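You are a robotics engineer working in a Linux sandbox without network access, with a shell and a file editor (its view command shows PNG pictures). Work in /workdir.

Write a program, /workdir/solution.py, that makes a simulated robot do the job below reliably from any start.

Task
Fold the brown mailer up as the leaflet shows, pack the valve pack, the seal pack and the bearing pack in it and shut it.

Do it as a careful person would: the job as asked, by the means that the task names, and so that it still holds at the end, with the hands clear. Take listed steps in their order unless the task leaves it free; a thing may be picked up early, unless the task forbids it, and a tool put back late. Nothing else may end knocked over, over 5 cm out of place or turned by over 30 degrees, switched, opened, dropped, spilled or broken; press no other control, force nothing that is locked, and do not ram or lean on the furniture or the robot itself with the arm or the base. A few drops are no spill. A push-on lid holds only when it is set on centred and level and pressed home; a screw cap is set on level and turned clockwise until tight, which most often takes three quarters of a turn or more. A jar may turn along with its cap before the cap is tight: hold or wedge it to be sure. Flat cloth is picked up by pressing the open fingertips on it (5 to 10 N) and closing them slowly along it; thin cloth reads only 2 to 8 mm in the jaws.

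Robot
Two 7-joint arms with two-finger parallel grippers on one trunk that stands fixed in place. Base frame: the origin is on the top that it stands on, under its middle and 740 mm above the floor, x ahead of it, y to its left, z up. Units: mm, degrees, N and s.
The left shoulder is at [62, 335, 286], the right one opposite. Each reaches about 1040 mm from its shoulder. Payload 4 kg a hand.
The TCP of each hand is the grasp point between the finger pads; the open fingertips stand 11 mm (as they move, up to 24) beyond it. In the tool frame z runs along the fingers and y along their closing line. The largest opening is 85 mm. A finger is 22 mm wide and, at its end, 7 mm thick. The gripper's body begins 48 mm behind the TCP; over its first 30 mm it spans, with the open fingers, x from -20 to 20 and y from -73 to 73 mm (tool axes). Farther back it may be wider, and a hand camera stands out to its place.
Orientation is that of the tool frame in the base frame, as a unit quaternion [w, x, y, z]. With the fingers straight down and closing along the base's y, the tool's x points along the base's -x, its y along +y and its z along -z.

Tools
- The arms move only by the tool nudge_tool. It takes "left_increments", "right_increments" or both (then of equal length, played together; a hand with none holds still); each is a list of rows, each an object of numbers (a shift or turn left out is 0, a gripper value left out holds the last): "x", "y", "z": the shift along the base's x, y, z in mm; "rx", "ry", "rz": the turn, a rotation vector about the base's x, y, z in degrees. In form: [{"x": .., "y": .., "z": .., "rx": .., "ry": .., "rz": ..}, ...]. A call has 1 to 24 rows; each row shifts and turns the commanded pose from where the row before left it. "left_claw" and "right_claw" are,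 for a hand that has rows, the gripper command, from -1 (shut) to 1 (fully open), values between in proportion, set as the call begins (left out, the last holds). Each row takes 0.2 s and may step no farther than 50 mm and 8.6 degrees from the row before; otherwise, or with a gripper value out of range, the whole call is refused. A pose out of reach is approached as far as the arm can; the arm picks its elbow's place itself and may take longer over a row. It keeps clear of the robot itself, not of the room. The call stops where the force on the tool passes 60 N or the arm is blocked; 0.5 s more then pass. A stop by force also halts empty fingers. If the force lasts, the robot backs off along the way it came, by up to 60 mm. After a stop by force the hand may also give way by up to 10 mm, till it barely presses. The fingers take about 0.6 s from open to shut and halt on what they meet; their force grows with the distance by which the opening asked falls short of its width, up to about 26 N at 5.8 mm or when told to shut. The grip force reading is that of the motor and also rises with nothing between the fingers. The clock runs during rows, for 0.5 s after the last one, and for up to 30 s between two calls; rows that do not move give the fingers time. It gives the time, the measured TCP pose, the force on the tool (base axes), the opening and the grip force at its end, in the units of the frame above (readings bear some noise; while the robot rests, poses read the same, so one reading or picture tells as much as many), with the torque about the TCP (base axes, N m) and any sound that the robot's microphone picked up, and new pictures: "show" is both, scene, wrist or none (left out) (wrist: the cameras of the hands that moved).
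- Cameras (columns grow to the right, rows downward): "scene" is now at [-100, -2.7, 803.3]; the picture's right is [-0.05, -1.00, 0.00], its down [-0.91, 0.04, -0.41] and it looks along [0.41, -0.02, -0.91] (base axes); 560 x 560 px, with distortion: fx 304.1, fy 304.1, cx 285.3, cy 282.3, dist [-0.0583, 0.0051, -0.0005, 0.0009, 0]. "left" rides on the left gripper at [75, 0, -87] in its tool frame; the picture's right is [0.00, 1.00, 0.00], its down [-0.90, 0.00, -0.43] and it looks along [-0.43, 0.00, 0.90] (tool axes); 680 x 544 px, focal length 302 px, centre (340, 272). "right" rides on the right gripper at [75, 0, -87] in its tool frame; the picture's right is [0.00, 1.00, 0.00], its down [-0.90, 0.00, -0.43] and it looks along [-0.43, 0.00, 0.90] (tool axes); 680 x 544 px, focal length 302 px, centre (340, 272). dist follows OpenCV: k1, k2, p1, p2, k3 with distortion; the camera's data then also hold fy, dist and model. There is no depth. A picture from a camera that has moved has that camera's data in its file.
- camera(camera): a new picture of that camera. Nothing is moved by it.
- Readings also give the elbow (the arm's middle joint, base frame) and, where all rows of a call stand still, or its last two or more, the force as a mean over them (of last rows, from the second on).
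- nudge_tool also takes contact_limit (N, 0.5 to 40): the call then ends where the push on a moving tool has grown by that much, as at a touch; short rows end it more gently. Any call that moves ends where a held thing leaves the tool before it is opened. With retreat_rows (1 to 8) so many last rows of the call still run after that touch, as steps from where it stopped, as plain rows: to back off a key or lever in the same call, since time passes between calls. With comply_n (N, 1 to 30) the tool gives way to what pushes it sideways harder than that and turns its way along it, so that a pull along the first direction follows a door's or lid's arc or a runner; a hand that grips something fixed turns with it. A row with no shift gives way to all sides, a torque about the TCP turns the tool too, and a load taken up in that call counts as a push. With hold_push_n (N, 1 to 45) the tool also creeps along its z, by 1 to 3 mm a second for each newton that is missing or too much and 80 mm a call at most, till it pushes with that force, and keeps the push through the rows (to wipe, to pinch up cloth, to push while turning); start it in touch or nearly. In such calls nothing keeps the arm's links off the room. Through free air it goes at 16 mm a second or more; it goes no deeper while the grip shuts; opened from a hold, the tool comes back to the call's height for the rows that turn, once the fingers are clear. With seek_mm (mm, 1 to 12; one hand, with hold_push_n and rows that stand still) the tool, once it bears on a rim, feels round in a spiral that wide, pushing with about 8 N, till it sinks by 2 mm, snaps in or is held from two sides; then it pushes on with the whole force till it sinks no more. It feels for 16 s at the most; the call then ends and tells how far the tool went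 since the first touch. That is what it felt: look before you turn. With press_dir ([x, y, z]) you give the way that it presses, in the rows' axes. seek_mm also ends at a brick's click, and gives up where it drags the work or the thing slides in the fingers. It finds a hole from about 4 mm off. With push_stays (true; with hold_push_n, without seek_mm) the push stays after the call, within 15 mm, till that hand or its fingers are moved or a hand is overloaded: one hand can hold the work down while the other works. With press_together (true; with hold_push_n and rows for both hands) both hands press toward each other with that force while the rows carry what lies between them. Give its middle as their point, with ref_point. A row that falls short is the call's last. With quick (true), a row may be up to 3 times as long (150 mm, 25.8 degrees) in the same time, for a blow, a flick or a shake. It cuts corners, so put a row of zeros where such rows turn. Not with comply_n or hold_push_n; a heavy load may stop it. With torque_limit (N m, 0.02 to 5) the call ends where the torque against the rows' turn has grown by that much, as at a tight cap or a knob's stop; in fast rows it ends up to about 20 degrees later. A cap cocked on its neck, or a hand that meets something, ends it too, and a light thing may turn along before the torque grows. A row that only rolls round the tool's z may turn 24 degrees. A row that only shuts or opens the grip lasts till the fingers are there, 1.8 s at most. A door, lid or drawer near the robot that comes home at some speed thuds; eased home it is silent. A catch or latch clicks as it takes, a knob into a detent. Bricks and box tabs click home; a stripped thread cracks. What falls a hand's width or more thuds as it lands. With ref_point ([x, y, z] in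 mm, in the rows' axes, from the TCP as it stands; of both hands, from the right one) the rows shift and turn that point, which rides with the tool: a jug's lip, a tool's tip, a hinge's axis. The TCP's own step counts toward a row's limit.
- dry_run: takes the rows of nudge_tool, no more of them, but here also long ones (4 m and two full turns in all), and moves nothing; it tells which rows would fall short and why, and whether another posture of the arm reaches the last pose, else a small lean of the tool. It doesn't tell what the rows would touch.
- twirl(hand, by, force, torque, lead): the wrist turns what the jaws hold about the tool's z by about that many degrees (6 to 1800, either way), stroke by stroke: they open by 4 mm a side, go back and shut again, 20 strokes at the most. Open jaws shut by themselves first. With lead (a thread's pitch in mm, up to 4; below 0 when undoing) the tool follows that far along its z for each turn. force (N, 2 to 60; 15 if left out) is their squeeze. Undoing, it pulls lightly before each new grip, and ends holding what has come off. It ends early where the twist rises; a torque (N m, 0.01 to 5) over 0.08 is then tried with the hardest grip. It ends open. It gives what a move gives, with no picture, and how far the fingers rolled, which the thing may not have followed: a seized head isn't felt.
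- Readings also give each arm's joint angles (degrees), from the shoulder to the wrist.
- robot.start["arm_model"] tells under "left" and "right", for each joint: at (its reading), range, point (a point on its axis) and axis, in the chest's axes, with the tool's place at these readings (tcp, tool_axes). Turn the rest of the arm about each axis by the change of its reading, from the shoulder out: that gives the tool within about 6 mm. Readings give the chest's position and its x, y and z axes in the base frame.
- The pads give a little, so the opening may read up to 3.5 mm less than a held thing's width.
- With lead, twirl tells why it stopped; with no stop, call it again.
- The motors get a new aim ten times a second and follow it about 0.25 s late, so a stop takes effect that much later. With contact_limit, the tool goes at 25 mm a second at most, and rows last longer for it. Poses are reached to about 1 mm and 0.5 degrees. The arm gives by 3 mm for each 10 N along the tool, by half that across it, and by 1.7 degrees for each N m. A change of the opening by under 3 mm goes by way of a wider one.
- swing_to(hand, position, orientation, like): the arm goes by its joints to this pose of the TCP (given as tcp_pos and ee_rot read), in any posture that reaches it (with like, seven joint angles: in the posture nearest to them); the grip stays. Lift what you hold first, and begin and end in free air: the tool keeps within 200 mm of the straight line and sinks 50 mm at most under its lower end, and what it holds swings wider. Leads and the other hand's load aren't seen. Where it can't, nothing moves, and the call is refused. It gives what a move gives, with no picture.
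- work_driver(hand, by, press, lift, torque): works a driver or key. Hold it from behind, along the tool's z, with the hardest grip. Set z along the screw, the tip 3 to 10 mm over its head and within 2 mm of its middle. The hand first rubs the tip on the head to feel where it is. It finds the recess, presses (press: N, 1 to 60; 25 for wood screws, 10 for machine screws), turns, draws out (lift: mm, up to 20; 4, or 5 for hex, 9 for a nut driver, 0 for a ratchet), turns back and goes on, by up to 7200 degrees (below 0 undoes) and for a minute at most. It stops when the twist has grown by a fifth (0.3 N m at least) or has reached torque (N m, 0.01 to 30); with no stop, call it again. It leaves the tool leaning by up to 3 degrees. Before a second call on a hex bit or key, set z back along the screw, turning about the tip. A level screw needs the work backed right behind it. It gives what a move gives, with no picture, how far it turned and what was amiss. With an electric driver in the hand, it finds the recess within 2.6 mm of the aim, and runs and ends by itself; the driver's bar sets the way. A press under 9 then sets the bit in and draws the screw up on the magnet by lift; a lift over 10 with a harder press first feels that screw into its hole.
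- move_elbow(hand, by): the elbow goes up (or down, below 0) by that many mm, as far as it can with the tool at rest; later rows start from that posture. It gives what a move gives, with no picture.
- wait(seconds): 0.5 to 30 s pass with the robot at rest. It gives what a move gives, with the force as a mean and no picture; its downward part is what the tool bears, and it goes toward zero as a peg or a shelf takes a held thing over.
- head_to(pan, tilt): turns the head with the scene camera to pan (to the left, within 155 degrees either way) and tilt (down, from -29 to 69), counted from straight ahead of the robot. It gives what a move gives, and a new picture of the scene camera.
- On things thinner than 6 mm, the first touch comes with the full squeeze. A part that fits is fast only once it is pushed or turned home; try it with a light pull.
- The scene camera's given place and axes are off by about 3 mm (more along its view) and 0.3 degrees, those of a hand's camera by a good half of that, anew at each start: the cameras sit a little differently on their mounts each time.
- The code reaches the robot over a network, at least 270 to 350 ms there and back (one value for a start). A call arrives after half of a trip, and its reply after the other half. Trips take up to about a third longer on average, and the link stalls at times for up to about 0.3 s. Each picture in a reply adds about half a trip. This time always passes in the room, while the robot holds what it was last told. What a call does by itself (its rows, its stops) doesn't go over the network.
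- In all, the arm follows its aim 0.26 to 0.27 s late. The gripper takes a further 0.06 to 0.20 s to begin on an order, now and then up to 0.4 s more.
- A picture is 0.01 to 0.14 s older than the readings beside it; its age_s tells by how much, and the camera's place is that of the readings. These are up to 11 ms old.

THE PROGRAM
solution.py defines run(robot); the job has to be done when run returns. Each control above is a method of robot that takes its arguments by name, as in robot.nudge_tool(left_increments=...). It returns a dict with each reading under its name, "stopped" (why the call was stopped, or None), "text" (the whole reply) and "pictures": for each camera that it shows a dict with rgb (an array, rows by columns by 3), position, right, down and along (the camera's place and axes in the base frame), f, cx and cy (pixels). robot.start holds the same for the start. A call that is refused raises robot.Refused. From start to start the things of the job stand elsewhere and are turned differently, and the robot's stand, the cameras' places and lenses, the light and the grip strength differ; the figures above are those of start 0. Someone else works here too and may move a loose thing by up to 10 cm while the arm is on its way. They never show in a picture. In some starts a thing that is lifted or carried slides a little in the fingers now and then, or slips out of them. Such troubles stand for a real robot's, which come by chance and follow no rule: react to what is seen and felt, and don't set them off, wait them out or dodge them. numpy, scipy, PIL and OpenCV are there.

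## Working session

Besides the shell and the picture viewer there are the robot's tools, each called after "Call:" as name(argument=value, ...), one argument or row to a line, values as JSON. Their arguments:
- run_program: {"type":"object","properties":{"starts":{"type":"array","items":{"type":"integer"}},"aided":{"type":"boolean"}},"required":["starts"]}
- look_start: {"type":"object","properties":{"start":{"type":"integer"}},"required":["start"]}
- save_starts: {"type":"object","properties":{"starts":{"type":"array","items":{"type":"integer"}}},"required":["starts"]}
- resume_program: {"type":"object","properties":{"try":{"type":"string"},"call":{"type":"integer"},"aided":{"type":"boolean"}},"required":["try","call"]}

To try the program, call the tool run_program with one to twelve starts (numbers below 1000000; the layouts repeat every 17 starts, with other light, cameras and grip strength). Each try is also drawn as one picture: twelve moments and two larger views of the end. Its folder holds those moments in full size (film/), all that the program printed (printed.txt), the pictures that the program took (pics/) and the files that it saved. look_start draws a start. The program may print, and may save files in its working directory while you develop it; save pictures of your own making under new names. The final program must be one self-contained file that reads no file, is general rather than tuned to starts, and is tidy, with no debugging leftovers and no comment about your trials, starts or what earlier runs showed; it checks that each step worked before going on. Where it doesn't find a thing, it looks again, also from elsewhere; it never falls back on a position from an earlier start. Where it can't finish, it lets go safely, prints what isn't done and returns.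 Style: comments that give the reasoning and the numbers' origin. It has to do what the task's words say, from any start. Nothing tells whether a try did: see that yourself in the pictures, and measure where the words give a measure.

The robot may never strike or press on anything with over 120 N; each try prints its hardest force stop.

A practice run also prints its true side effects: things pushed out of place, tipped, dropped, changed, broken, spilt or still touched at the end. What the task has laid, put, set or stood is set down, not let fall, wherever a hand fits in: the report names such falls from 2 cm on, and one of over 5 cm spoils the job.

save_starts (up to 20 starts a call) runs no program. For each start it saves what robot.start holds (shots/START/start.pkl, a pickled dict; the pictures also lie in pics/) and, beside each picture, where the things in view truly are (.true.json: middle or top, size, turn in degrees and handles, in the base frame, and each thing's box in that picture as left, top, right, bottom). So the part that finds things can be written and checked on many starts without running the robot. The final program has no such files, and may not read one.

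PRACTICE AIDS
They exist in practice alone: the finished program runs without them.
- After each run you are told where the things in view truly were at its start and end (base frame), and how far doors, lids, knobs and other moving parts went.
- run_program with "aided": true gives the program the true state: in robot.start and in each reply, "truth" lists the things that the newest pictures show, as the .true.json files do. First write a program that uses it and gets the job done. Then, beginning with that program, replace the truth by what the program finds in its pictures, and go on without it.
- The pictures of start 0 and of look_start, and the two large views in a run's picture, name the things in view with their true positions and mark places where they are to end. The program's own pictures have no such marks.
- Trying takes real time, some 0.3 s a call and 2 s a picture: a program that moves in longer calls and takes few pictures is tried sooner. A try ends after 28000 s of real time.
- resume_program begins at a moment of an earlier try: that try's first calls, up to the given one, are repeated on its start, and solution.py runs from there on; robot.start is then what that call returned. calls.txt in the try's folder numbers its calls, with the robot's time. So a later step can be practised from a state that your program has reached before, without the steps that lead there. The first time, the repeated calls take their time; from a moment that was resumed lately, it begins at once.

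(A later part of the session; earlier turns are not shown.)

```bash
cd /workdir; cat dev/place.py; cat dev/rl.py; cat dev/q34.py; ls runs | tail -30
```

```text
# ---------------------------------------------------------------- choosing

# The wrist's place among an arm's balls, and the height from which a pack is approached.
WRIST, HOVER = 20, 85.0
Pairing = collections.namedtuple("Pairing", "score hand plan hold", defaults=[None])
# Room (mm) to leave round the card: as planned, and when the mailer turns out a little otherwise. Obstacles are drawn 8 mm too big.
AT_A_PINCH = (8, -6)
# The poses of a tipping plan during which the other hand holds the back wall.
HELD = slice(2 + len(LEFT_OFF), 2 + len(LEFT_OFF) + len(TIP_UP))
Tow = collections.namedtuple("Tow", "grip way aside")


def twist(plan, hold):
    """Cost of pushing past the holding finger: the blank turns under it at about 0.9 N m."""
    if plan.push is None:
        return 0
    lever = np.cross(plan.poses[1][0] - hold.poses[-1][0], plan.push)[2]
    return (BITE_N * lever / 220) ** 2


class Chooser:
    """Picks the plans that the arms can follow in this room, and the places on the table where they can."""

    def __init__(self, rig, room):
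        self.rig, self.room = rig, room
        flat = Mailer(0, 0, 0)
        self.prising, self.tipping = prising_up(flat, "front"), tipping(flat)
        self.grips = [Pairing(0, hand, plan) for plan in front_grips(flat.folded({"back": 76})) for hand in HANDS]

    def ranked(self, hand, plans, paths):
        """(score, plan, balls) for the plans whose stacked paths this arm can follow, best first."""
        if not plans:
            return []
        arm = self.rig.arms[hand]
        room, balls = self.rig.survey(hand, paths, plans[0].opening)
        room = np.minimum(room.min(1), 30)
        way = np.abs(arm.joints((paths[0][:, 0], paths[1][:, 0])) - arm.joints(self.rig.aim[hand])).max(1)
        score = room - [plan.cost for plan in plans] - way / 40
        return [(score[k], plans[k], balls[k]) for k in np.argsort(-score) if room[k] > 0]

    def pairings(self, step, box, held=lambda hand, hold: False, shared=slice(None)):
        """The ways in which one arm works while the other holds (through the shared part of the plan), best first."""
        # A press beyond the table's edge would tip the mailer.
        holding = [hold for hold in step.holds if self.room.table.inside(box.to_base(hold.poses[-1][0])) > 12]
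        if not (step.plans and holding):
            return []
        paths, rests = placed(box, [plan.poses for plan in step.plans]), placed(box, [hold.poses[-1:] for hold in holding])
        found = []
        for hand in HANDS:
            helps = self.ranked(OTHER[hand], holding, rests)
            if not helps:
                continue
            still = np.array([balls[0] for *_, balls in helps])
            for score, plan, balls in self.ranked(hand, step.plans, paths)[:12]:
                gaps = ball_gap(still, balls[shared][::-2])
                # Crossed wrists can trap each other between the card and the post.
                crossed = (still[:, WRIST, 1] - balls[shared][:, WRIST, 1].mean()) * (1 if hand == "left" else -1)
                options = [Pairing(score + own - 30 + min(g - 25, 0) + 12 * held(OTHER[hand], hold) - twist(plan, hold)
                                   - max(c + 30, 0) / 6, hand, plan, hold)
                           for (own, hold, _), g, c in zip(helps, gaps, crossed) if g > 2]
                found += sorted(options, key=lambda option: -option.score)[:1]
        return sorted(found, key=lambda option: -option.score)

    def card_gap(self, states):
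        """Least distance from the card to the fixed things. Flat, it slides under the post and the arms' feet."""
        points = np.vstack([state.to_base(state.points()[::5]) for state in states])
        raised = points[points[:, 2] > 15]
        feet = cdist(raised[:, :2], [arm.shoulder[:2] for arm in self.rig.arms.values()]) - 55
        return min(self.room.gap(points).min(), post_gap(raised).min(initial=99), feet.min(initial=99))

    def can_slide(self, way, spare=8):
        """Whether the card stays well on the table and keeps clear, or as clear as it starts."""
        return (all(self.room.table.inside(state.to_base(MIDDLE)) > 25 for state in way)
                and self.card_gap(way[1:]) > min(self.card_gap(way[:1]) - 1, spare))

    def work_places(self):
        """Places for the folding, easiest first, as a rehearsal finds; the search grows less choosy as it goes on.

        Both arms reach all sides best with the lid toward the robot, 345 mm out."""
        steps = list(rehearsal())
        shapes, found = [box for box, _ in steps[::4]], []
        pressed = [(u, v, 0) for u in (-FLOOR_U, FLOOR_U) for v in (-20, FLOOR_V)]
        places = sorted(itertools.product(range(285, 426, 20), range(-320, 321, 40), range(42, 139, 12)),
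                        key=lambda place: np.linalg.norm(np.subtract(place, (345, 0, 90)) * (2, 1, 3)))
        places = (place for place in places if self.room.table.inside(Mailer(*place).to_base(pressed)).min() > 0
                  and self.card_gap([shape.moved(*place) for shape in shapes]) > 8)
        least = 250
        for count, place in enumerate(places):
            loss = 0
            for k, (box, step) in enumerate(steps):
                loss += min((max(20 - way.score, 0) ** 2 / 20 for way in self.pairings(step, box.moved(*place))), default=np.inf)
                if loss > least:
                    steps.insert(0, steps.pop(k))
                    break
            else:
                least = loss
                found.insert(0, Mailer(*place))
            if least < 12 + count / 5:
                break
        return found

    def tips(self, box, least=0):
        """Pairings for tipping the floor here; the holding hand leaves when the floor stands upright."""
        return [way for way in self.pairings(self.tipping, box, shared=HELD) if way.score > least and any(self.waits(box, way))]

    def waits(self, box, way):
        """Places for the holding hand to wait in while the other goes on tipping."""
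        return self.rig.asides(OTHER[way.hand], self.rig.survey(way.hand, box.place(stack(way.plan.poses[HELD.stop:])), 0)[1])

    def can_leave(self, box, way):
        """Whether the holding hand finds a way out past the upright floor and the other arm."""
        upright = tipping_states(box)[len(TIP_UP) - 1]
        other = self.rig.survey(way.hand, box.place(stack(way.plan.poses[HELD][-1:])), 0)[1]
        return any(self.rig.free_path(OTHER[way.hand], box.place(way.hold.poses[0]), aside, other, upright.to_base(upright.points()), 0)
                   for aside in itertools.islice(self.waits(box, way), 2))

    def tipping_places(self, work):
        """Places for tipping the floor and the best way at each, nearest first: the lid, rising with it, has to miss the post."""
        states = tipping_states(work)[-7:]
        places = [Mailer(*work.to_base((u, v, 0))[:2], work.yaw + spin)
                  for u in range(-280, 281, 35) for v in range(-90, 121, 15) for spin in range(-75, 76, 15)]
        for box in sorted(places, key=lambda box: apart(box, work)):
            way = [state.moved(box.x, box.y, box.yaw) for state in states]
            if (self.room.table.inside(box.to_base([(-FLOOR_U, 50, 0), (FLOOR_U, 50, 0)])).min() > 10
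                    and self.card_gap(way[1:3]) > 10 and self.card_gap(way) > 10
                    and (tips := self.tips(box)) and self.tow(way[-1], work, self.grips)):
                yield box, tips[0]

    def places(self, box):
        """Where to do the folding and where to tip the floor: the easier and the shorter the ways, the better."""
        for work in self.work_places():
            options = []
            for tip, way in self.tipping_places(work):
                options.append((min(way.score, 14) - apart(tip, work) / 25 - apart(tip, box) / 100, tip, way))
                if way.score >= 14 or len(options) > 24:
                    break
            for _, tip, way in sorted(options, key=lambda option: -option[0])[:8]:
                if self.can_leave(tip, way):
                    return work, tip
        raise Trouble("there is no room to work on the mailer")

    def tow(self, box, goal, grips, spares=(8,)):
        """The first way found of drawing the blank to the goal by its front wall with one of these grips."""
        bows = [(0, 0)] + [far * heading(deg)[:2] for far in (50, 110) for deg in range(0, 360, 45)]
        for spare, bow, long_way in itertools.product(spares, bows, (False, True)[:1 + (abs(wrap(goal.yaw - box.yaw)) > 140)]):
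            way, options = towed(box.folded({"front": CARRIED}), goal, bow, long_way), []
            for grip in grips if self.can_slide(way, spare) else []:
                approach, carrying, *leaving = grip.plan.poses[:2 + len(LEFT_OFF)]
                path = [box.place(approach), *(state.place(carrying) for state in way), *map(goal.place, leaving)]
                for score, _, balls in self.ranked(grip.hand, [grip.plan], tuple(part[None] for part in stack(path))):
                    options.append((score + grip.score, score, grip, balls))
            for _, score, grip, balls in sorted(options, key=lambda option: -option[0]):
                aside = self.rig.parked(OTHER[grip.hand], balls)
                if aside and score > spare - 8:
                    return Tow(grip, way, aside)

    def hauls(self, box, tip, work):
        """Tows to try in turn. On the way to the tipping place, grips that also serve there come first."""
        for grips in [self.grips] if tip is None else [self.tips(tip, -12), self.grips if apart(box, tip) > 20 else []]:
            for _ in range(4):
                tow = grips and self.tow(box, tip or work, grips, AT_A_PINCH)
                if not tow:
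                    break
                if not tow.grip.hold or self.can_leave(tip, tow.grip):
                    yield tow
                grips = [grip for grip in grips if grip is not tow.grip]

    def direct_way(self, box, goal):
        """The states of a tow to the goal, if the front wall is up or can be prised up here."""
        if box.folds["front"] < 40:
            lifted = [box.folded({"front": a}) for a in (40, 80, 115)]
            if self.card_gap(lifted) < min(self.card_gap([box]) - 1, 4) or not self.pairings(self.prising, box):
                return None
        tow = self.tow(box, goal, self.grips)
        return tow and tow.way

    def swing(self, box, goal):
        """(pivot, angle, states) for a turn of the flat blank after which it can be towed, or at least lies nearer."""
        pivots = [(u, v) for u in (-80, 0, 80) for v in (-40, 30, 100, 170, 235)] + [(u, 0) for u in (-205, -145, 145, 205)]
        turns = []
        for pivot, sense in itertools.product(pivots, (1, -1)):
            way = [box]
            for angle in range(10 * sense, 151 * sense, 10 * sense):
                way = way + [swung(box, pivot, angle)]
                if not self.can_slide([box, way[-1]]):
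                    break
                turns.append((pivot, angle, way))
        nearer = None
        for pivot, angle, way in sorted(turns, key=lambda item: apart(item[2][-1], goal))[:150]:
            onward = self.direct_way(way[-1], goal)
            if (onward or not nearer) and any(option.score > 0 for option in self.pairings(swinging(box, pivot, angle), box)):
                if onward:
                    return pivot, angle, way + onward
                nearer = pivot, angle, way
        return nearer

    def carries(self, pack, targets, box):
        """(hand, grasp, target) for the ways of moving a pack to one of these poses, best first."""
        walls, options = box.to_base(box.points(without=["floor"])), []
        targets = [(rank, (place, axes @ turn(W, spin))) for rank, (place, axes) in enumerate(targets) for spin in (0, 180)]
        for hand, grasp, (rank, target) in itertools.product(HANDS, grasps(pack), targets):
            take, down = within(pack.pose(), grasp.poses[0]), within(target, grasp.poses[0])
            paths = [stack([shifted(pose, HOVER * W), pose]) for pose in (take, down)]
            room = min(self.rig.survey(hand, path, grasp.opening)[0].min() for path in paths)
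            if room > 0 and hand_gap(down, grasp.jaws[0] + 10, walls) > -1 and hand_gap(take, grasp.opening, walls) > -1:
                joints = [self.rig.arms[hand].joints(pose) for pose in (take, down)]
                options.append((min(room, 30) - grasp.cost - abs(joints[0] - joints[1]).max() / 20 - rank, hand, grasp, target))
        return [option[1:] for option in sorted(options, key=lambda option: -option[0])]

    def spare_places(self, pack, taken):
        """Poses on the table, well clear of the taken cells, where a hand can grip the pack upright: near it, and rather in front."""
        places = MAP[::8, ::8].reshape(-1, 2)
        places = places[(self.room.table.inside(places) > 70) & (read(cv2.distanceTransform(1 - taken, cv2.DIST_L2, 5), places) * CELL > 60)]
        found = []
        for x, y in sorted(places, key=lambda place: np.hypot(*(place - pack[:2])) + max(120 - place[0], 0)):
            for hand, arm in self.rig.arms.items():
                out = unit((x, y, 0) - arm.shoulder * (1, 1, 0))
                pose = np.array([x, y, 0]), frame(W, out)
                if self.rig.survey(hand, stack([put(pose[0] + w * W, frame(-W, out)) for w in (90, 8)]), 70)[0].min() > 25:
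                    found.append(pose)
            if len(found) > 9:
                break
        return found


def apart(one, other):
    """How far the floor's farthest corner is from where it is in the other state."""
    corners = CORNERS * (FLOOR_U, FLOOR_V, 0)
    return np.linalg.norm(one.to_base(corners) - other.to_base(corners), axis=1).max()


def swept_by(states, mm):
    """The cells of the map within so many mm of the card in these states."""
    return grown(painted([face for state in states for face in state.faces()[::2]]), round(mm / CELL)).astype(np.uint8)


def placed(box, paths):
    """Paths of equal length in the mailer frame as stacked poses in the base frame."""
    return box.place(tuple(map(np.array, zip(*map(stack, paths)))))
exec(open('/workdir/dev/lib2.py').read())
def load_run(d):
    L=pickle.load(open(f'runs/{d}/log.pkl','rb')); r=Rb(); r.start=L['start']; return L,Rig(r)
def texts(L,*calls):
    for c,n,k,x in L['replies']:
        if c in calls: print(c,n,{a:(len(b) if isinstance(b,list) else b) for a,b in k.items()},x['stopped'],'\n',x['text'][:420])
def views_of(d,L,rig,call):
    """the three views of the look that began after this call"""
    lk=[l for l in L['looks'] if l['call']==call][0]; eyes=Eyes(rig); eyes.mounts,eyes.doubt,eyes.levels=lk['mounts'],lk['doubt'],dict(lk['levels'])
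    files={}
    for f in sorted(glob.glob(f'runs/{d}/pics/*.json')):
        if not f.endswith('true.json'): j=json.load(open(f)); files.setdefault((tuple(np.round(j['position'],1)),j.get('age_s')),[]).append(f[:-5]+'.png')
    views=[]
    for c,n,k,x in L['replies']:
        if call<c<=call+3:
            if n=='head_to': rig.reply=x
            for cam,p in x['pictures'].items():
                f=files[tuple(np.round(p['position'],1)),p.get('age_s')]; f=min(f,key=lambda q: abs(int(os.path.basename(q).split('_')[0])-c-8))
                views.append(eyes.view(cam,p|{'rgb':np.array(Image.open(f).convert('RGB'))}))
    return lk,eyes,views
def overlay(views,boxes,name='pics/m.png',w=620,mask=False):
    ims=[]
    for v in views:
        im=v.rgb.copy()
        if mask:
            bad=(v.silhouette(boxes[0])>0)&~v.hidden&~v.card; im[bad]=(255,0,255); im[v.hidden]//=2
        for b,col in zip(boxes,((255,255,0),(0,255,255))):
            for f in b.faces()[::2]: cv2.polylines(im,[np.clip(v.project(f),-5000,5000).round().astype(np.int32)],True,col)
        ims.append(cv2.resize(im,(680,544)) if v.camera!='scene' else cv2.resize(im[120:440,80:480],(680,544)))
    sheet(ims,3,w,name)
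def load_snap(d,call):
    L,rig=load_run(d); s=L['snaps'][call]; S=pickle.load(open(f'runs/{d}/scene.pkl','rb')); sc=Scene(rig); vars(rig).update(s['rig']); rig.reply=s['reply']
    sc.room=Room.__new__(Room); vars(sc.room).update(S['room']); sc.room.table=Rectangle.__new__(Rectangle); vars(sc.room.table).update(S['table']); rig.obstacles.append(sc.room.gap)
    sc.box=Mailer(*s['box']); sc.doubts=s['doubts']; sc.packs={n:Pack(*p) for n,p in s['packs'].items()}
    return L,rig,sc,Chooser(rig,sc.room)
# replay looks: RUN:call (number in the look line)...
exec(open('/workdir/dev/rl.py').read())
_f=Eyes.fit
def fit(s,views,guess,loose,far):
    f=_f(s,views,guess,loose,far); b=f.box
    if VERB: print('   fit from',round(guess.x),round(guess.y),round(guess.yaw),far,'->',round(b.x),round(b.y),round(b.yaw),'edges',f.edges,'stray %.3f'%f.stray,'agr',[tuple((v.agreement(b)/100).round().astype(int).tolist()) for v in views],round(agreement(views,b)/100),{(n if isinstance(n,str) else n[0][:7]+str(n[1])):round(a) for n,a in b.folds.items() if abs(a-G.folds[n])>8})
    return f
Eyes.fit=fit; VERB=not os.environ.get('Q')
for a in sys.argv[1:]:
    d,call=a.split(':'); call=int(call)-3; L,rig=load_run(d)
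    lk,eyes,views=views_of(d,L,rig,call); prev=[l for l in L['looks'] if l['call']<call][-1]
    sc=Scene(rig); sc.eyes=eyes; G=sc.box=Mailer(*lk['guess']); sc.seen=Mailer(*prev['fit']); sc.doubts=dict(lk['doubts'])
    it=iter(views); sc.head_to=lambda p: next(it); eyes.view=lambda h: next(it)
    t=time.time(); b=sc.look(); T=Mailer(*lk['true']); print(a,round(b.x),round(b.y),round(b.yaw),'logged',round(T.x),round(T.y),round(T.yaw),'err',round(apart(b,T),1),sc.in_doubt,round(time.time()-t,1))
overlay(views,[G,b],mask=True)
053_start44
053_start45
053_start46
053_start47
053_start48
053_start49
054_start52
054_start54
054_start56
054_start57
054_start58
054_start59
054_start60
054_start61
054_start63
054_start64
054_start65
054_start66
055_start68
055_start71
055_start72
055_start73
055_start74
055_start75
055_start76
055_start78
055_start79
055_start81
055_start83
055_start84
```

```bash
cd /workdir; sed -n 118,210p dev/see.py; cat dev/dbg.py
```

```text
        points, panel, way, scale, pixels, across = (a[keep] for a in (points, panel, way, scale, pixels, across))
        if not keep.any():
            return points, panel, way, scale, scale
        steps = np.arange(-44, 45)
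        line = pixels[:, None] + across[:, None] * steps[:, None]
        tan, hidden = self.sample(self.tan, line), self.sample(self.hidden, line, 1)
        inner, outer = (sum(np.roll(tan, s * k, 1) for k in (2, 3)) / 2 for s in (1, -1))
        found = ((inner > 0) & (outer < -0.02) & (inner - outer > 0.08)
                 & (sum(np.roll(hidden, k, 1) for k in (-3, 0, 3)) < 0.1)
                 & (abs(steps) <= np.clip(mm / scale, 2, 40)[:, None]))
        rise = np.roll(tan, 1, 1) - np.roll(tan, -1, 1)
        found &= (rise >= np.roll(rise, 1, 1)) & (rise >= np.roll(rise, -1, 1))
        best = np.argmin(np.where(found, abs(steps), 99), 1)
        # Blur mixes the colours in proportion, so the card's share summed across the edge places it within a pixel.
        near = np.take_along_axis(self.sample(self.warm * self.light, line), np.clip(best[:, None] + np.arange(-3, 4), 0, 88), 1)
        share = np.clip((near - near[:, -1:]) / np.maximum(near[:, :1] - near[:, -1:], 1), 0, 1)
        out = (steps[best] + share.sum(1) - 3.5) * scale
        return tuple(a[found.any(1)] for a in (points, panel, way, out, scale))


# How far off the cameras' given places and axes are (mm, degrees), as the robot's maker states.
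MOUNT_SPREAD = np.array([(2.5, 2.5, 4, 0.25, 0.25, 0.25)] + [(1.4, 1.4, 2, 0.14, 0.14, 0.14)] * 2).ravel()


def agreement(views, box):
    return sum(view.agreement(box) for view in views) @ (1, -1)


def climbed(views, box):
    """The place near the mailer's where its outline takes in most card."""
    best = agreement(views, box)
    for step in (24, 12, 6, 3):
        for _ in range(6):
            moves = [box.moved(*(np.array([box.x, box.y, box.yaw]) + s * step * way)) for way in (U, V, W / 3) for s in (1, -1)]
            scores = [agreement(views, move) for move in moves]
            if max(scores) <= best:
                break
            best, box = max(scores), moves[np.argmax(scores)]
    return box


def sought(views, box):
    """The same on a grid of places up to 135 mm and 66 degrees away."""
    steps = itertools.product(range(-135, 136, 45), range(-135, 136, 45), range(-66, 67, 22))
    return max((box.moved(box.x + x, box.y + y, box.yaw + yaw) for x, y, yaw in steps), key=lambda box: agreement(views, box))


def swept(views, box, name):
    """The fold at which a panel best covers the card in view; where the views cannot tell, the expected one."""
    angles = box.folds[name] + np.arange(-120, 61, 8)
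    angles = angles[(angles > -25) & (angles < 135)]
    scores = [agreement(views, box.folded({name: a})) - (25 if name in EARS else 10) * abs(a - box.folds[name]) for a in angles]
    return box.folded({name: angles[np.argmax(scores)]})


class Eyes:
    """Takes pictures, fits the mailer's outline to them, and learns from that how the cameras sit."""

    def __init__(self, rig):
        self.rig = rig
        self.mounts, self.doubt = np.zeros(18), np.diag(MOUNT_SPREAD ** 2)
        self.levels = dict.fromkeys(CAMERA_NAMES, 0.2)

    def mount(self, camera, mounts):
        return mounts.reshape(3, 6)[CAMERA_NAMES.index(camera)]

    def view(self, camera, picture=None):
        picture = picture or self.rig.picture(camera)
        load = [self.rig.point(hand, END) + 48 * ROUND for hand in self.rig.laden]
        return View(camera, picture, robot_parts(self.rig, camera), load, self.mount(camera, self.mounts), self.levels[camera])

    def learn_colours(self, views, box):
        for camera in CAMERA_NAMES:
            own = [view for view in views if view.camera == camera]
            warmth = np.concatenate([view.warm[(view.silhouette(box) > 0) & ~view.hidden] for view in own])
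            if len(warmth) > 2000:
                self.levels[camera] = float(np.median(warmth))
            for view in own:
                view.classify(self.levels[camera])

    def fit(self, views, guess, loose, far):
        """The mailer that best fits the card's edges, with the cameras' mounts that go with it.

        loose tells for folds by how many degrees they may be off; far does so
        for the place, in mm. Gauss-Newton steps, each on the edges that lie
        nearest to the last outline. An edge counts only about as far off as
        its point is in doubt, and that doubt shrinks from step to step."""
        doubt = block_diag(np.diag(np.array([far, far, far / 2.5, *loose.values()]) ** 2), self.doubt)
        prior = np.linalg.inv(doubt)
        moves = np.array([[name in line_of(panel) for name in loose] for panel in PANELS]).reshape(len(PANELS), -1)
        change, box = np.zeros(len(prior)), guess
        for share in np.geomspace(1.2, 0.07, 9):
            stiffness, pull, fitting = prior.copy(), -prior @ change, 0


# ---- development helpers (not part of the final program)
import pickle, time, traceback, copy
np.set_printoptions(precision=1,suppress=True,linewidth=250)
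MOCK=globals().get('MOCK',False)
OVERRIDE=globals().get('OVERRIDE',False)
NAMES={'front wall':'front','back wall':'back','lid':'lid','tuck flap':'tuck'}
for _s,_n in ((1,'right'),(-1,'left')):
    for _a,_b in (('front ear','front ear'),('back ear','back ear'),('outer wall','outer'),('wall top','top'),('inner wall','inner'),('lid wing','wing')): NAMES[f'{_n} {_a}']=(_b,_s)
def short(n): return n if isinstance(n,str) else ''.join(w[0] for w in n[0].split())+'+-'[n[1]<0]
class D: log=None; truth={}; fresh=set(); job=None; looks=[]; calls=0; brief=[]; seen={}; replies=[]; snaps={}
def say(*a,brief=False):
    line=' '.join(map(str,a))
    if D.log: D.log.write(line+'\n'); D.log.flush()
    if brief: D.brief.append(line)
def now(): return f"[{D.calls} {D.job.rig.reply['time_s']:.0f}s]"
class Rec:
    def __init__(s,r): s.r=r; s.start=r.start; s.Refused=r.Refused; s.note(r.start)
    def note(s,x):
        if x.get('pictures'):
            for t in x.get('truth') or []:
                n=t['name'].replace('brown mailer ',''); D.truth[n]=t; D.fresh.add(n)
    def __getattr__(s,n):
        def f(**k):
            x=getattr(s.r,n)(**k); D.calls+=1; s.note(x)
            if not MOCK: D.replies.append((D.calls,n,k,{a:({c:{i:j for i,j in p.items() if i!='rgb'} for c,p in b.items()} if a=='pictures' and b else b) for a,b in x.items() if a!='arm_model'}))
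            return x
        return f
def true_box(old):
    m=D.truth.get('brown mailer') if 'brown mailer' in D.fresh else None
    folds={NAMES[n]:t['now'] for n,t in D.truth.items() if n in NAMES and n in D.fresh}
    return (Mailer(*m['centre'][:2],m['yaw'],old.folds|folds) if m else old.folded(folds)),folds,m
def pack_box(b): return (b.x,b.y,b.yaw,dict(b.folds))
def tilt_of(p):
    a=p[1]; c=a[:,0]; return f"lean({np.degrees(np.arctan2(-a[0,2],-a[2,2])):.0f},{np.degrees(np.arcsin(np.clip(-a[1,2],-1,1))):.0f},{'+-'[int(c[np.abs(c[:2]).argmax()]<0)]}{'uv'[np.abs(c[:2]).argmax()]})@{(p[0]+a@END).round()}"
def wrapm(cls,name):
    def deco(f):
        old=getattr(cls,name); setattr(cls,name,lambda s,*a,**k: f(old,s,*a,**k))
    return deco
FITS=[]
@wrapm(Eyes,'fit')
def _(old,s,*a,**k):
    f=old(s,*a,**k); FITS.append(f); return f
@wrapm(Scene,'look')
def _(old,s,*a,**k):
    if MOCK: return old(s,*a,**k)
    D.fresh=set(); del FITS[:]; c=D.calls; t=time.process_time()
    rec=dict(call=c,guess=pack_box(s.box),doubts=dict(s.doubts),mounts=s.eyes.mounts,doubt=s.eyes.doubt,levels=dict(s.eyes.levels))
    g=s.box; box=old(s,*a,**k); fit=next((f for f in FITS if f.box is box),FITS[-1]); T,folds,m=true_box(box)
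    rec|=dict(fit=pack_box(box),true=pack_box(T),known=list(folds),floor=bool(m)); D.looks.append(rec)
    line=f"  look{now()} ({box.x:.0f},{box.y:.0f},{box.yaw:.0f}) shift {apart(g,box):.0f} edges {fit.edges} stray {fit.stray:.3f} n{len(FITS)} cpu {time.process_time()-t:.1f}"
    ch={n:a for n,a in box.folds.items() if abs(a-D.seen.get(n,0))>2.5 or rec['doubts'].get(n,0)>7}; D.seen|=ch
    line+=' '+' '.join(f"{short(n)}={a:.0f}"+(f"~{fit.spread[n]:.0f}" if fit.spread.get(n,0)>2.5 else '') for n,a in ch.items())
    if D.truth:
        bad={n:a for n,a in folds.items() if abs(a-box.folds[n])>3.5}
        line+=(f" | err {apart(T,box):.1f}"+(f" tilt {m['tilt']:.0f}" if m['tilt']>2 else '') if m else ' | nofloor')+''.join(f" {short(n)}:{box.folds[n]:.0f}/{a:.0f}" for n,a in bad.items())
        if OVERRIDE:
            big={n:a for n,a in bad.items() if abs(a-box.folds[n])>9 and n[0]!='top' or n[0]=='top' and abs(a-box.folds[n])>25}
            if big or apart(T,box)>7:
                s.box=box=T.folded({n:0 for n in PANELS if n not in s.doubts and abs(T.folds[n])<6}); line+=' OVERRIDE'; D.brief.append(f'OVR{D.calls}')
    say(line); return box
@wrapm(Rig,'play')
def _(old,s,paths,*a,**k):
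    r=old(s,paths,*a,**k); m=D.job.scene.box
    if m and not MOCK:
        extra=[l[:90] for l in s.reply['text'].split('\n') if any(w in l for w in ('sound','hear','click','reach','itself','crack'))]+[str(s.reply['stopped'])[:110]]*bool(s.reply['stopped'])
        say('   ',now(),*[f"{h[0]}{m.from_base(s.point(h,(0,0,reach(s.opening[h])))).round()} F{s.force(h)@m.axes} w{s.width(h)}" for h in paths],*extra)
    return r
@wrapm(Job,'approach')
def _(old,s,step):
    try: w=old(s,step)
    except Trouble as e:
        say('  approach failed:',e,len(step.plans),len(step.holds),[(round(p.score),p.hand) for p in s.chooser.pairings(step,s.scene.box)][:8]); raise
    say(f"  way{now()} {w.score:.0f}",w.hand,tilt_of(w.plan.poses[0]),'hold',tilt_of(w.hold.poses[-1])); return w
@wrapm(Chooser,'places')
def _(old,s,box):
    t=time.process_time(); w,p=old(s,box); say('places',*[np.round([b.x,b.y,b.yaw]) for b in (box,w,p)],'cpu',round(time.process_time()-t)); return w,p
def pack_line(s,name):
    p=s.packs.get(name); t=D.truth.get(name) if name in D.fresh else None
    return f"{name} {p and np.round(p[:3])} {p and p.size} true {t and np.round([*t['centre'],t['yaw']])}"
@wrapm(Scene,'search')
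def _(old,s,name,*a):
    D.fresh=set(); c=D.calls; r=old(s,name,*a); say('  search',now(),D.calls-c,pack_line(s,name)); return r
@wrapm(Job,'reach_over')
def _(old,s,*a):
    h,g,t=r=old(s,*a); say('  grasp',h,g.jaws,tilt_of(g.poses[0]),'to',t[0].round()); return r
@wrapm(Rig,'route')
def _(old,s,goals,*a):
    t=time.process_time(); r=old(s,goals,*a); t=time.process_time()-t
    if r is None:
        for h,p in goals.items():
            o=s.survey(OTHER[h],stack([s.pose(OTHER[h])]),0)[1]; say('   margins',h,s.margins(h,stack([s.pose(h)]),s.opening[h],o,a[0]),s.margins(h,stack([p]),s.opening[h],o,a[0]))
    if r is None or t>4: say('  route','FAILED' if r is None else 'slow',round(t),{h:p[0].round() for h,p in goals.items()})
    return r
@wrapm(Scene,'survey')
def _(old,s):
    old(s)
    for n in PACK_SIZES: say(' ',pack_line(s,n))
    if not MOCK: pickle.dump(dict(table=vars(s.room.table),room={k:v for k,v in vars(s.room).items() if k!='table'},box=(s.box.x,s.box.y,s.box.yaw),packs={n:tuple(p) for n,p in s.packs.items()},reply={k:v for k,v in s.rig.reply.items() if k!='pictures'}),open('scene.pkl','wb'))
def action(name):
    @wrapm(Job,name)
    def _(old,s,*a):
        label=' '.join([name]+[getattr(x,'__name__',None) or (short(x) if isinstance(x,(str,tuple)) and name not in('drag','tip_floor') else str(x) if isinstance(x,int) else '') for x in a]).strip()
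        if name=='tip_floor': say('  tip',round(a[0].score),a[0].hand,tilt_of(a[0].plan.poses[1]),'hold',tilt_of(a[0].hold.poses[-1]))
        say(label,now()); D.brief.append(label.replace(' pack','').replace(' ','_'))
        try: return old(s,*a)
        except Trouble as e: say('  !!',type(e).__name__,e,now()); D.brief.append(f'!!({str(e)[:50]})@{D.calls}'); raise
for _n in 'swing prise haul drag tip_floor overfold fold_ear bend roll carry fold_wing shut push_lid stand_back'.split(): action(_n)
@wrapm(Rig,'raise_elbow')
def _(old,s,h,*x):
    c,t=D.calls,s.reply['time_s']; off=lambda: np.linalg.norm(s.arms[h].elbow(s.arms[h].joints(s.pose(h)))-s.reply[h+'_elbow']); a=off(); p=s.pose(h)
    old(s,h,*x)
    if D.calls>c or a>60: say('    elbow',now(),h,round(a),'->',round(off()),f"{s.reply['time_s']-t:.1f}s tool {gap(p,s.pose(h))[0]:.1f}",s.reply['stopped'] or '')
def snap(j):
    sc,r=j.scene,j.rig
    if MOCK or not sc.box: return
    D.snaps[D.calls]=dict(box=pack_box(sc.box),work=j.work and pack_box(j.work),doubts=dict(sc.doubts),packs={n:tuple(p) for n,p in sc.packs.items()},eyes=(sc.eyes.mounts,sc.eyes.doubt,dict(sc.eyes.levels)),
        rig={k:copy.deepcopy(getattr(r,k)) for k in 'aim opening pressing gripping laden'.split()},hold=j.hold and tuple(j.hold),reply={k:v for k,v in r.reply.items() if k!='pictures'})
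    D.snaps['taken']=j.taken
for _n in ('attempt','pack'):
    @wrapm(Job,_n)
    def _(old,s,*a):
        snap(s); return old(s,*a)
def restore(robot,folder,call):
    L=pickle.load(open(f'/workdir/runs/{folder}/log.pkl','rb')); d=L['snaps'][call]; S=pickle.load(open(f'/workdir/runs/{folder}/scene.pkl','rb')); pickle.dump(S,open('scene.pkl','wb'))
    robot.start=L['start']; D.calls=call
    j=Job(robot); sc,r=j.scene,j.rig; vars(r).update(d['rig']); r.reply=d['reply']; j.hold=d['hold'] and Plan(*d['hold']); j.taken=L['snaps']['taken']
    sc.room=Room.__new__(Room); vars(sc.room).update(S['room']); sc.room.table=Rectangle.__new__(Rectangle); vars(sc.room.table).update(S['table']); r.obstacles.append(lambda p: sc.room.gap(p))
    sc.box=sc.seen=Mailer(*d['box']); j.work=d.get('work') and Mailer(*d['work']); sc.doubts=d['doubts']; sc.packs={n:Pack(*p) for n,p in d['packs'].items()}; sc.eyes.mounts,sc.eyes.doubt,sc.eyes.levels=d['eyes']; j.chooser=Chooser(r,sc.room)
    return j
def resumed(robot):
    j=restore(robot,*RESUME[:2])
    try: RESUME[2](j)
    except Trouble as e: print('Stopped',e)
    j.stand_back()
_run=resumed if 'RESUME' in globals() else run
_init=Job.__init__
def _keep(s,r): _init(s,r); D.job=s
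Job.__init__=_keep
def run(robot):
    D.log=open(globals().get('LOG','log.txt'),'w'); t=time.process_time()
    try: _run(Rec(robot))
    except Exception: say(traceback.format_exc()); print(traceback.format_exc()[-900:])
    finally:
        if not MOCK: pickle.dump(dict(looks=D.looks,replies=D.replies,snaps=D.snaps,start={k:v for k,v in D.job.rig.robot.start.items() if k!='pictures'}),open('log.pkl','wb'))
        print(' '.join(D.brief[-globals().get('TAIL',8):]),now(),'cpu',round(time.process_time()-t))
```

```bash
cd /workdir; python3 dev/q34.py 055_start75:302; grep -v '^  ' runs/055_start75/log.txt | cut -c1-260 | tail -60
```

```text
   fit from 344 -6 90 1.5 -> 343 -5 90 edges 370 stray 0.061 agr [(276, 125), (719, 13), (1416, 18)] 2255 {}
   fit from 344 -6 90 6.0 -> 343 -3 90 edges 368 stray 0.062 agr [(276, 127), (709, 15), (1416, 18)] 2242 {}
   fit from 344 -6 90 6.0 -> 344 -2 90 edges 571 stray 0.070 agr [(275, 132), (610, 17), (1393, 24)] 2106 {'back': 66, 'front e-1': 78, 'back ea-1': 78}
   fit from 344 -6 90 6.0 -> 343 -5 90 edges 365 stray 0.061 agr [(276, 125), (719, 14), (1416, 19)] 2254 {'front e-1': 78, 'back ea-1': 78}
   fit from 344 -6 90 6.0 -> 343 -3 90 edges 368 stray 0.062 agr [(276, 127), (709, 15), (1416, 18)] 2242 {}
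   fit from 344 -6 90 6.0 -> 343 -3 90 edges 368 stray 0.062 agr [(276, 127), (709, 15), (1416, 18)] 2242 {}
   fit from 332 -51 92 6.0 -> 344 -36 90 edges 367 stray 0.072 agr [(232, 138), (675, 11), (1406, 30)] 2134 {'back': 66, 'front e-1': 78, 'back ea-1': 78, 'outer-1': 61}
   fit from 332 -51 92 6.0 -> 343 -41 90 edges 227 stray 0.073 agr [(268, 152), (837, 15), (1405, 30)] 2313 {'back': 81, 'outer1': 20, 'inner1': 36, 'front e-1': 78, 'back ea-1': 78, 'outer-1': 63}
055_start75:302 343 -41 90 logged 343 -41 90 err 0.0 True 7.6
places [196. 139. 111.] [345   0  90] [390.  -0.  90.] cpu 18
carry valve pack spare_places [9 25s]
carry seal pack spare_places [32 102s]
carry bearing pack spare_places [49 138s]
prise front [66 170s]
haul [86 204s]
drag [96 222s]
tip_floor [97 227s]
drag [125 290s]
overfold [132 300s]
fold_ear be+ [147 327s]
fold_ear fe+ [164 356s]
fold_ear be- [173 372s]
fold_ear fe- [190 402s]
prise i+ [200 422s]
bend outer_lifting 1 [220 454s]
prise i- [241 495s]
bend outer_lifting -1 [262 528s]
roll 1 [285 570s]
drag [318 650s]
roll 1 [323 654s]
drag [349 710s]
roll 1 [354 714s]
roll 1 [369 739s]
stand_back [385 762s]
```

```bash
cd /workdir; awk '/^bend outer_lifting -1/{p=1} p' runs/055_start75/log.txt | cut -c1-230 | grep -v elbow | tail -n +14 | head -90; python3 dev/q34.py 055_start75:302 >/dev/null
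```

```text
    [280 565s] r[-90.   1.  98.] F[-2.4  0.7  3.6] w3.0
    [281 567s] r[-146.    0.   83.] F[ 0.6  1.9 -0.6] w3.2
    [282 569s] r[-136.  -25.  124.] F[ 0.1 -0.4  0.2] w37.9
  look[285 570s] (344,-6,90) shift 2 edges 395 stray 0.023 n2 cpu 1.0 o-=46 i-=53
roll 1 [285 570s]
    [286 574s] l[50. -2. 10.] F[-0.3  0.4 -0.6] w0.0
    [288 581s] l[ 230. -117.  126.] F[ 0.3 -0.7  0. ] w44.4 r[-118.    1.   83.] F[ 0.2 -0.2  0.2] w80.5
    [289 587s] l[321. -80. 284.] F[ 0.6 -0.8  0.9] w44.4
    [290 592s] l[198. -24.  68.] F[ 0.5 -0.  -0.7] w44.4
    [291 593s] l[195. -10.  60.] F[-0.2  0.8  0. ] w44.4
  way[291 593s] 24 left lean(45,-8,-v)@[197.  -8.  55.] hold lean(-0,-0,+u)@[-97.   0.  48.]
  look[294 594s] (344,-6,90) shift 1 edges 507 stray 0.032 n2 cpu 1.4 o+=46 i+=49 o-=47 i-=57~3
    [295 599s] r[-116.    4.   64.] F[-0.9 -0.5  5.5] w79.7
    [296 601s] r[-109.    3.   61.] F[ 0.2 -0.7  4.9] w59.3
    [297 602s] r[-102.    1.   55.] F[ 0.4 -0.1  6.3] w42.3
    [298 603s] r[-96.   0.  50.] F[-1.2 -0.3  7.5] w32.6
    [299 605s] r[-96.  -0.  48.] F[-2.2 -1.2 10. ] w33.1
  look[302 607s] (343,-41,90) shift 35 edges 227 stray 0.073 n8 cpu 11.9 front=92 back=81 o+=20 i+=36 fe-=78~4 be-=78~4 o-=63
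    [303 624s] l[96. -7. 54.] F[-0.1 -0.2  1.7] w44.8
    [304 626s] l[102. -20. 137.] F[-0.3 -0.5  0.2] w73.0
    [305 627s] r[-103.    2.   42.] F[ 0.3 -0.5 -0.1] w43.4
    [306 629s] r[-111.    4.   47.] F[-0.4 -0.4 -0.7] w59.2
    [307 631s] r[-119.    5.   51.] F[-0.1  0.4 -0.2] w80.5
    [308 632s] r[-118.    6.   69.] F[ 0.3 -0.3  0.7] w80.5
  !! Slip the box has slipped from under the other hand [308 632s]
  look[311 634s] (345,-60,88) shift 23 edges 358 stray 0.025 n4 cpu 3.1 front=79 back=65 fe+=77~3 be+=78~4 o+=48 t+=-16~9 i+=68~9 fe-=78~4 be-=78~4
    [312 642s] r[-31. -83.  64.] F[ 0.3 -0.1 -0.5] w30.3 l[305. -91. 271.] F[-0.5  1.3  0.6] w73.0
  look[316 644s] (345,-60,88) shift 1 edges 429 stray 0.048 n2 cpu 1.5 front=79 back=66 o+=47 t+=-5~9 i+=59~8 o-=60~4
    [317 648s] r[-30. -71.  31.] F[ 0.1 -0.2  0.2] w30.3
    [318 650s] r[-30. -71.  30.] F[-0.1  0.3  0.6] w2.9
drag [318 650s]
    [319 652s] r[-31. -70.  32.] F[0.  0.  0.3] w2.9
    [320 653s] r[-32. -77.  77.] F[ 0.7 -0.   1. ] w38.2
  look[323 654s] (345,-1,90) shift 2 edges 467 stray 0.043 n2 cpu 1.0 o+=44 t+=-4~10 i+=58~9 o-=55~3 i-=51
roll 1 [323 654s]
    [324 660s] l[196.  -7.  57.] F[-0.3  0.5  0.3] w43.7 r[-115.    9.   84.] F[-0.4  0.1  0.3] w73.8
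  way[324 660s] 26 left lean(45,-8,-v)@[194.  -8.  56.] hold lean(10,-0,+u)@[-97.   0.  48.]
  look[327 662s] (344,-1,90) shift 1 edges 480 stray 0.054 n2 cpu 1.2 o+=44 t+=-6~8 i+=59~8
    [328 665s] r[-118.    7.   64.] F[ 0.1 -0.9  5.6] w74.8
    [329 667s] r[-111.    5.   61.] F[-0.8  1.2  6.6] w55.2
    [330 668s] r[-104.    2.   57.] F[-0.7 -0.4 10.3] w41.6
    [331 670s] r[-98.  -1.  51.] F[-0.1 -0.9  9.3] w30.4
    [332 672s] r[-98.  -1.  51.] F[ 0.3 -0.5 10.4] w30.9
  look[335 673s] (344,-38,89) shift 37 edges 213 stray 0.074 n8 cpu 11.4 front=88 back=80 o+=21 t+=-9~11 i+=39~10 fe-=78~4 be-=78~4 o-=62
    [336 687s] r[-104.    4.   55.] F[0.7 0.  1.6] w41.6
    [337 689s] r[-112.    6.   61.] F[ 0.4 -0.9  1.2] w55.3
    [338 691s] r[-119.    9.   66.] F[-0.7 -0.3  1.5] w73.7
    [339 692s] r[-119.    9.   84.] F[ 0.2 -0.9  0.6] w73.7
  !! Slip the long walls were not drawn upright [339 692s]
  look[342 694s] (338,-34,88) shift 11 edges 167 stray 0.051 n4 cpu 3.0 front=74 back=75 fe+=75~3 be+=78~4 o+=41 t+=1~11 i+=50~10 fe-=77~4 be-=77~4 o-=58~3 i-=46
    [343 701s] r[-31. -85.  76.] F[-1.1  0.1 -0.9] w30.3 l[ 278. -103.  270.] F[ 0.3 -0.5  0.4] w43.7
  look[347 704s] (337,-32,88) shift 2 edges 277 stray 0.039 n2 cpu 1.3 front=74 back=75 o+=40 t+=3~9 i+=51~8
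    [348 708s] r[-30. -77.  32.] F[-0.3 -0.9 -0.3] w30.3
    [349 710s] r[-30. -76.  31.] F[-0.1  0.1  0.9] w2.8
drag [349 710s]
    [350 711s] r[-31. -79.  32.] F[-0.2 -0.7  0.6] w2.8
    [351 713s] r[-32. -94.  77.] F[-0.7  0.3 -0.8] w38.0
  look[354 714s] (349,-0,90) shift 4 edges 348 stray 0.039 n2 cpu 0.8 t+=8~8 i+=45~8
roll 1 [354 714s]
    [355 720s] l[198. -10.  52.] F[-0.2  0.4 -0.1] w43.7 r[-115.   -1.   81.] F[0.  0.2 0.5] w68.0
  way[355 720s] 26 left lean(45,-8,-v)@[198.  -8.  52.] hold lean(10,-0,+u)@[-97.   0.  48.]
  look[358 721s] (350,-1,90) shift 1 edges 329 stray 0.051 n2 cpu 1.2 o+=41 t+=1~7 i+=50~7
    [359 725s] r[-120.    1.   62.] F[-0.7 -0.9  6.3] w68.4
    [360 727s] r[-113.    0.   58.] F[-0.5  0.   4.9] w49.7
    [361 728s] r[-105.    0.   53.] F[-1.  0.  6.] w41.2
    [362 730s] r[-99.   0.  47.] F[ 0.3 -0.  -1.1] w33.7
    [363 732s] r[-99.  -0.  26.] F[-0.5  0.4 -0.4] w33.7
  look[366 734s] (350,-1,90) shift 0 edges 264 stray 0.043 n4 cpu 2.5 front=78 back=79 o+=40 t+=-2~6 i+=52~6 fe-=106~4 be-=106~4
  !! Slip the other hand has lost its hold [366 734s]
  look[369 739s] (350,-2,90) shift 0 edges 262 stray 0.049 n2 cpu 1.4 front=78 back=79 t+=-4~6 i+=53~6 o-=55~4
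roll 1 [369 739s]
    [370 743s] r[-99.   1.  24.] F[0.5 0.3 0.4] w33.7
    [371 744s] l[203.  -8.  51.] F[-0.9 -0.9  0.2] w43.7 r[-96.  -1.  76.] F[-0.5 -0.1  1. ] w61.5
  way[371 744s] 30 left lean(45,-8,-v)@[201.  -8.  50.] hold lean(-0,-0,+u)@[-96.  -0.  47.]
  look[374 746s] (349,-2,90) shift 1 edges 295 stray 0.053 n2 cpu 1.2 o+=40 t+=-5~6 i+=54~6 o-=42 i-=43~3
    [375 750s] r[-95.   1.  57.] F[-0.3 -0.8  0.3] w61.5
    [376 751s] r[-95.   1.  54.] F[-0.9  0.7 -0.2] w50.6
    [377 752s] r[-95.   1.  51.] F[ 0.2 -0.5 -0.8] w40.9
    [378 754s] r[-95.   1.  48.] F[-1.   0.1  0.7] w33.7
    [379 755s] r[-95.   1.  26.] F[-0.  -0.4 -0.2] w33.7
  look[382 757s] (350,-2,90) shift 0 edges 270 stray 0.046 n4 cpu 3.0 front=78 back=81 o+=40 t+=-4~7 i+=54~7 fe-=106~4 be-=106~4 o-=39 i-=46
  !! Slip the other hand has lost its hold [382 757s]
  look[385 762s] (349,-2,90) shift 0 edges 250 stray 0.049 n2 cpu 1.6 front=78 back=80 t+=-6~7 i+=56~7
stand_back [385 762s]
    [386 766s] r[-96.   1.  24.] F[-0.7 -0.6 -0.4] w33.7
    [387 770s] l[ 244. -100.  267.] F[ 0.2 -0.  -1. ] w43.7 r[-239.  -99.  267.] F[ 0.9  0.6 -0.2] w33.7
```

View /workdir/pics/m.png

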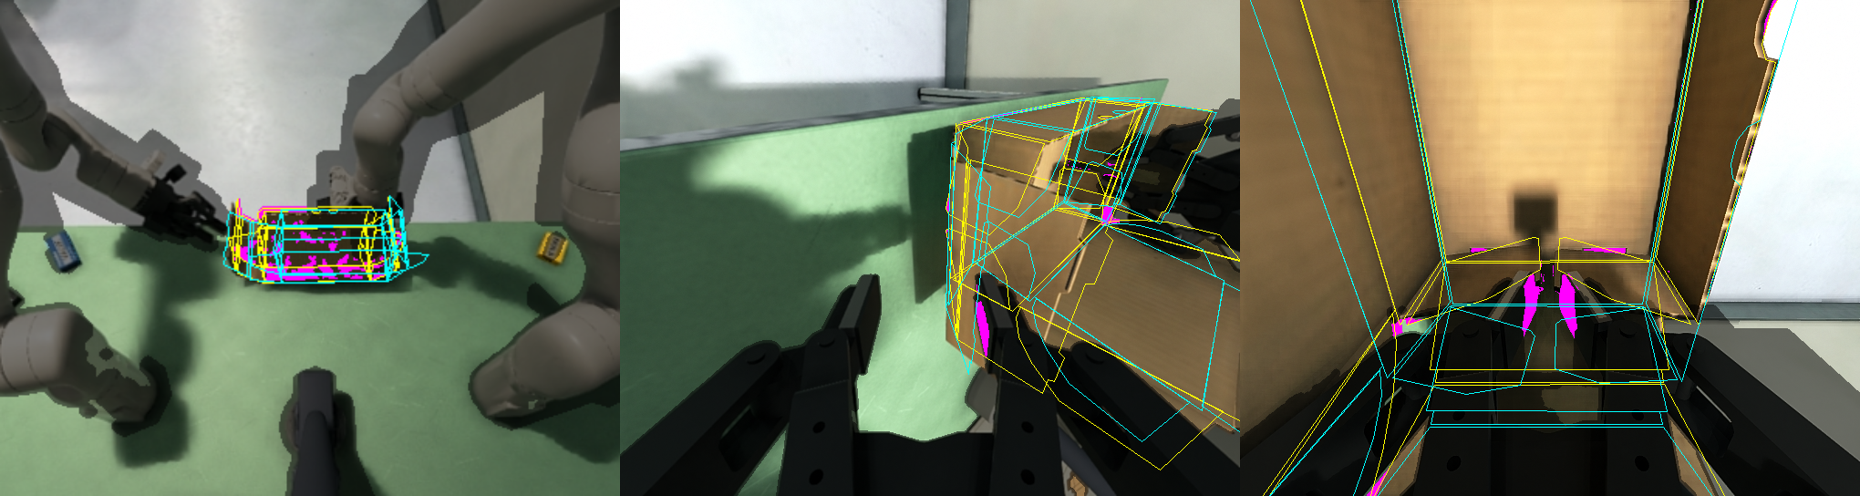

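```bash
cd /workdir; grep -n "^def \|^[A-Z_, ]* = " dev/plans.py | cut -c1-170; sed -n '/^def ear_holds/,/^def [a-z_]*(/p' dev/plans.py
```

```text
13:CAMERAS = (-V, V, U, -U)
14:GRIP_JAWS = 30.0
16:FINGERTIP = np.array([(x, s * y, z) for y, z in ((7.5, 0), (13, -6)) for x in (-PAD_X, PAD_X) for s in (1, -1)])
19:def lean(out=0, back=0, camera=-V):
24:def put(point, axes, part=END):
29:def standing(point, axes):
34:def against(box, panel, flat, axes):
42:def fingers_first(pose, box, panel, within=38):
48:def backed_off(pose, cloud, way, margin, opening=0):
55:def clears(poses, opening, clouds, margin=3.0):
59:def above_table(poses, opening, least=7.0):
63:BITE, BITE_N = 8.0, 16.0
64:PRISED = (0, 2.5, 6, 11, 18, 26, 35, 45, 56, 67, 79, 91, 103, 115)
67:def prising(box, panel, edge, push, axes):
85:def holds(states, places):
100:def side_folds(s, outer, roll):
108:ENDS = {"front": (-V, FRONT_V, (30, -30, 65, -65)), "tuck": (V, TUCK_V, (0, 35, -35, 60, -60)),
112:def bent(panel, angle):
116:def prisings(box, panel):
128:def grips(states, panel, tilts=(0, 15, -15, 30, -30), jaws=GRIP_JAWS):
143:def wall_pushes(box):
155:def sweeps(box, flap, angles, places, leans):
174:def ear_sweeps(box, name, s):
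194:def wing_sweeps(box, s):
203:def ear_holds(box, s):
224:ROLL_JAWS = (44.0, 30.0, 18.0, 9.3)
226:BENDING, CLOSING = (0, 0.25, 0.5, 0.7, 0.87), (45, 38, 32, 27, 24, 22)
229:def rolls(box, s):
261:def tuck_holds(box):
267:RIM_W, RIM_JAWS = 66.7, 62.0
270:def rim_holds():
282:def lid_down(box):
287:def with_lid(box, down):
291:def lid_pushes(box, down, rest):
302:SHUT_JAWS, TUCK_TOUCH = 52.0, 37.0
305:def shuttings(box):
340:CREEP = 10
344:def side_holds(s, states):
348:def prising_up(box, panel):
357:EDGES = [((215, 61.7), -V), ((215, -61.7), V), ((WING_U, 210), -U), ((92.5, 283), -U), ((167.3, -96), -U), ((124, -126), V)]
360:def swung(box, pivot, angle):
366:def swinging(box, pivot, angle):
380:MIDDLE = np.array([0, 70.0, 0])
383:def towed(box, goal, bow=(0, 0), long_way=False):
395:CARRIED, LEFT_OFF, CARRY_JAWS = 80, (88, 96, 104, 112, 96, 80, 68), 72.0
396:TIP_UP, TIP_OVER = range(10, 101, 10), (107, 114, 121, 128, 135, 141)
397:TIP_BACK = (130, 120, 105, 90, 76, 62, 48, 36, 24, 12, 0)
400:def front_grips(box, states=()):
406:def tipping_states(box):
414:def tipping(box):
421:def overfolding(box):
426:def ear_folding(box, ear):
433:ROLL_LEFT = 18
436:def outer_lifting(box, s):
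447:UPRIGHT = {"front": 90, "back": 90}
450:def rolling(box, s):
460:def wing_folding(box, s):
464:def tuck_folding(box):
471:def lid_lowering(box, down=82, rest=45):
476:def shutting(box):
480:def rehearsal():
497:BERTHS = {"valve pack": (-58, 20), "seal pack": (57, -20), "bearing pack": (-1, 0)}
500:def berth(box, name, width):
507:def stowed(pack, box):
513:def grasps(pack):
525:def within(outer, pose):
def ear_holds(box, s):
    """Both long walls drawn upright and the box held down, by two fingertips on the top edges of this side's ears.

    The ears stand 5 mm too high for the roll while the walls lean out, and
    friction locks them there. They are also carried inward, so that the press
    falls inside the floor's edge and the box cannot tip."""
    goal = {"front": 93, "back": 93, ("front ear", s): 106, ("back ear", s): 106}
    plans = []
    for out, camera in itertools.product((0, -10, 10), (U, -U)):
        poses, jaws = [], []
        for share, press in ((0, -13), (0, 5), (0.35, 5), (0.7, 5), (0.95, 5)):
            state = box.folded({n: box.folds[n] + share * (a - box.folds[n]) for n, a in goal.items()})
            front, back = (state.on((n, s), (s * 151, k * 120, HINGE_W)) for n, k in (("front ear", -1), ("back ear", 1)))
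            jaws.append(min(back[1] - front[1] - PAD_T, 85))
            tips = (front + back) / 2 + (abs(front - back)[2] / 2 - press) * W + 3 * s * U
            poses.append(put(tips, lean(s * out, 0, camera), reach(jaws[-1]) * W))
        if clears(poses[:1], jaws[0], [box.points(without=[("front ear", s), ("back ear", s)])], 0):
            plans.append(Plan(poses, jaws[0], abs(out) / 6, jaws=jaws, newtons=11, folds=goal))
    return plans


ROLL_JAWS = (44.0, 30.0, 18.0, 9.3)
# Shares of the way at which an inner wall is bent in, and then half the angle between it and the outer wall.
BENDING, CLOSING = (0, 0.25, 0.5, 0.7, 0.87), (45, 38, 32, 27, 24, 22)


def rolls(box, s):
```

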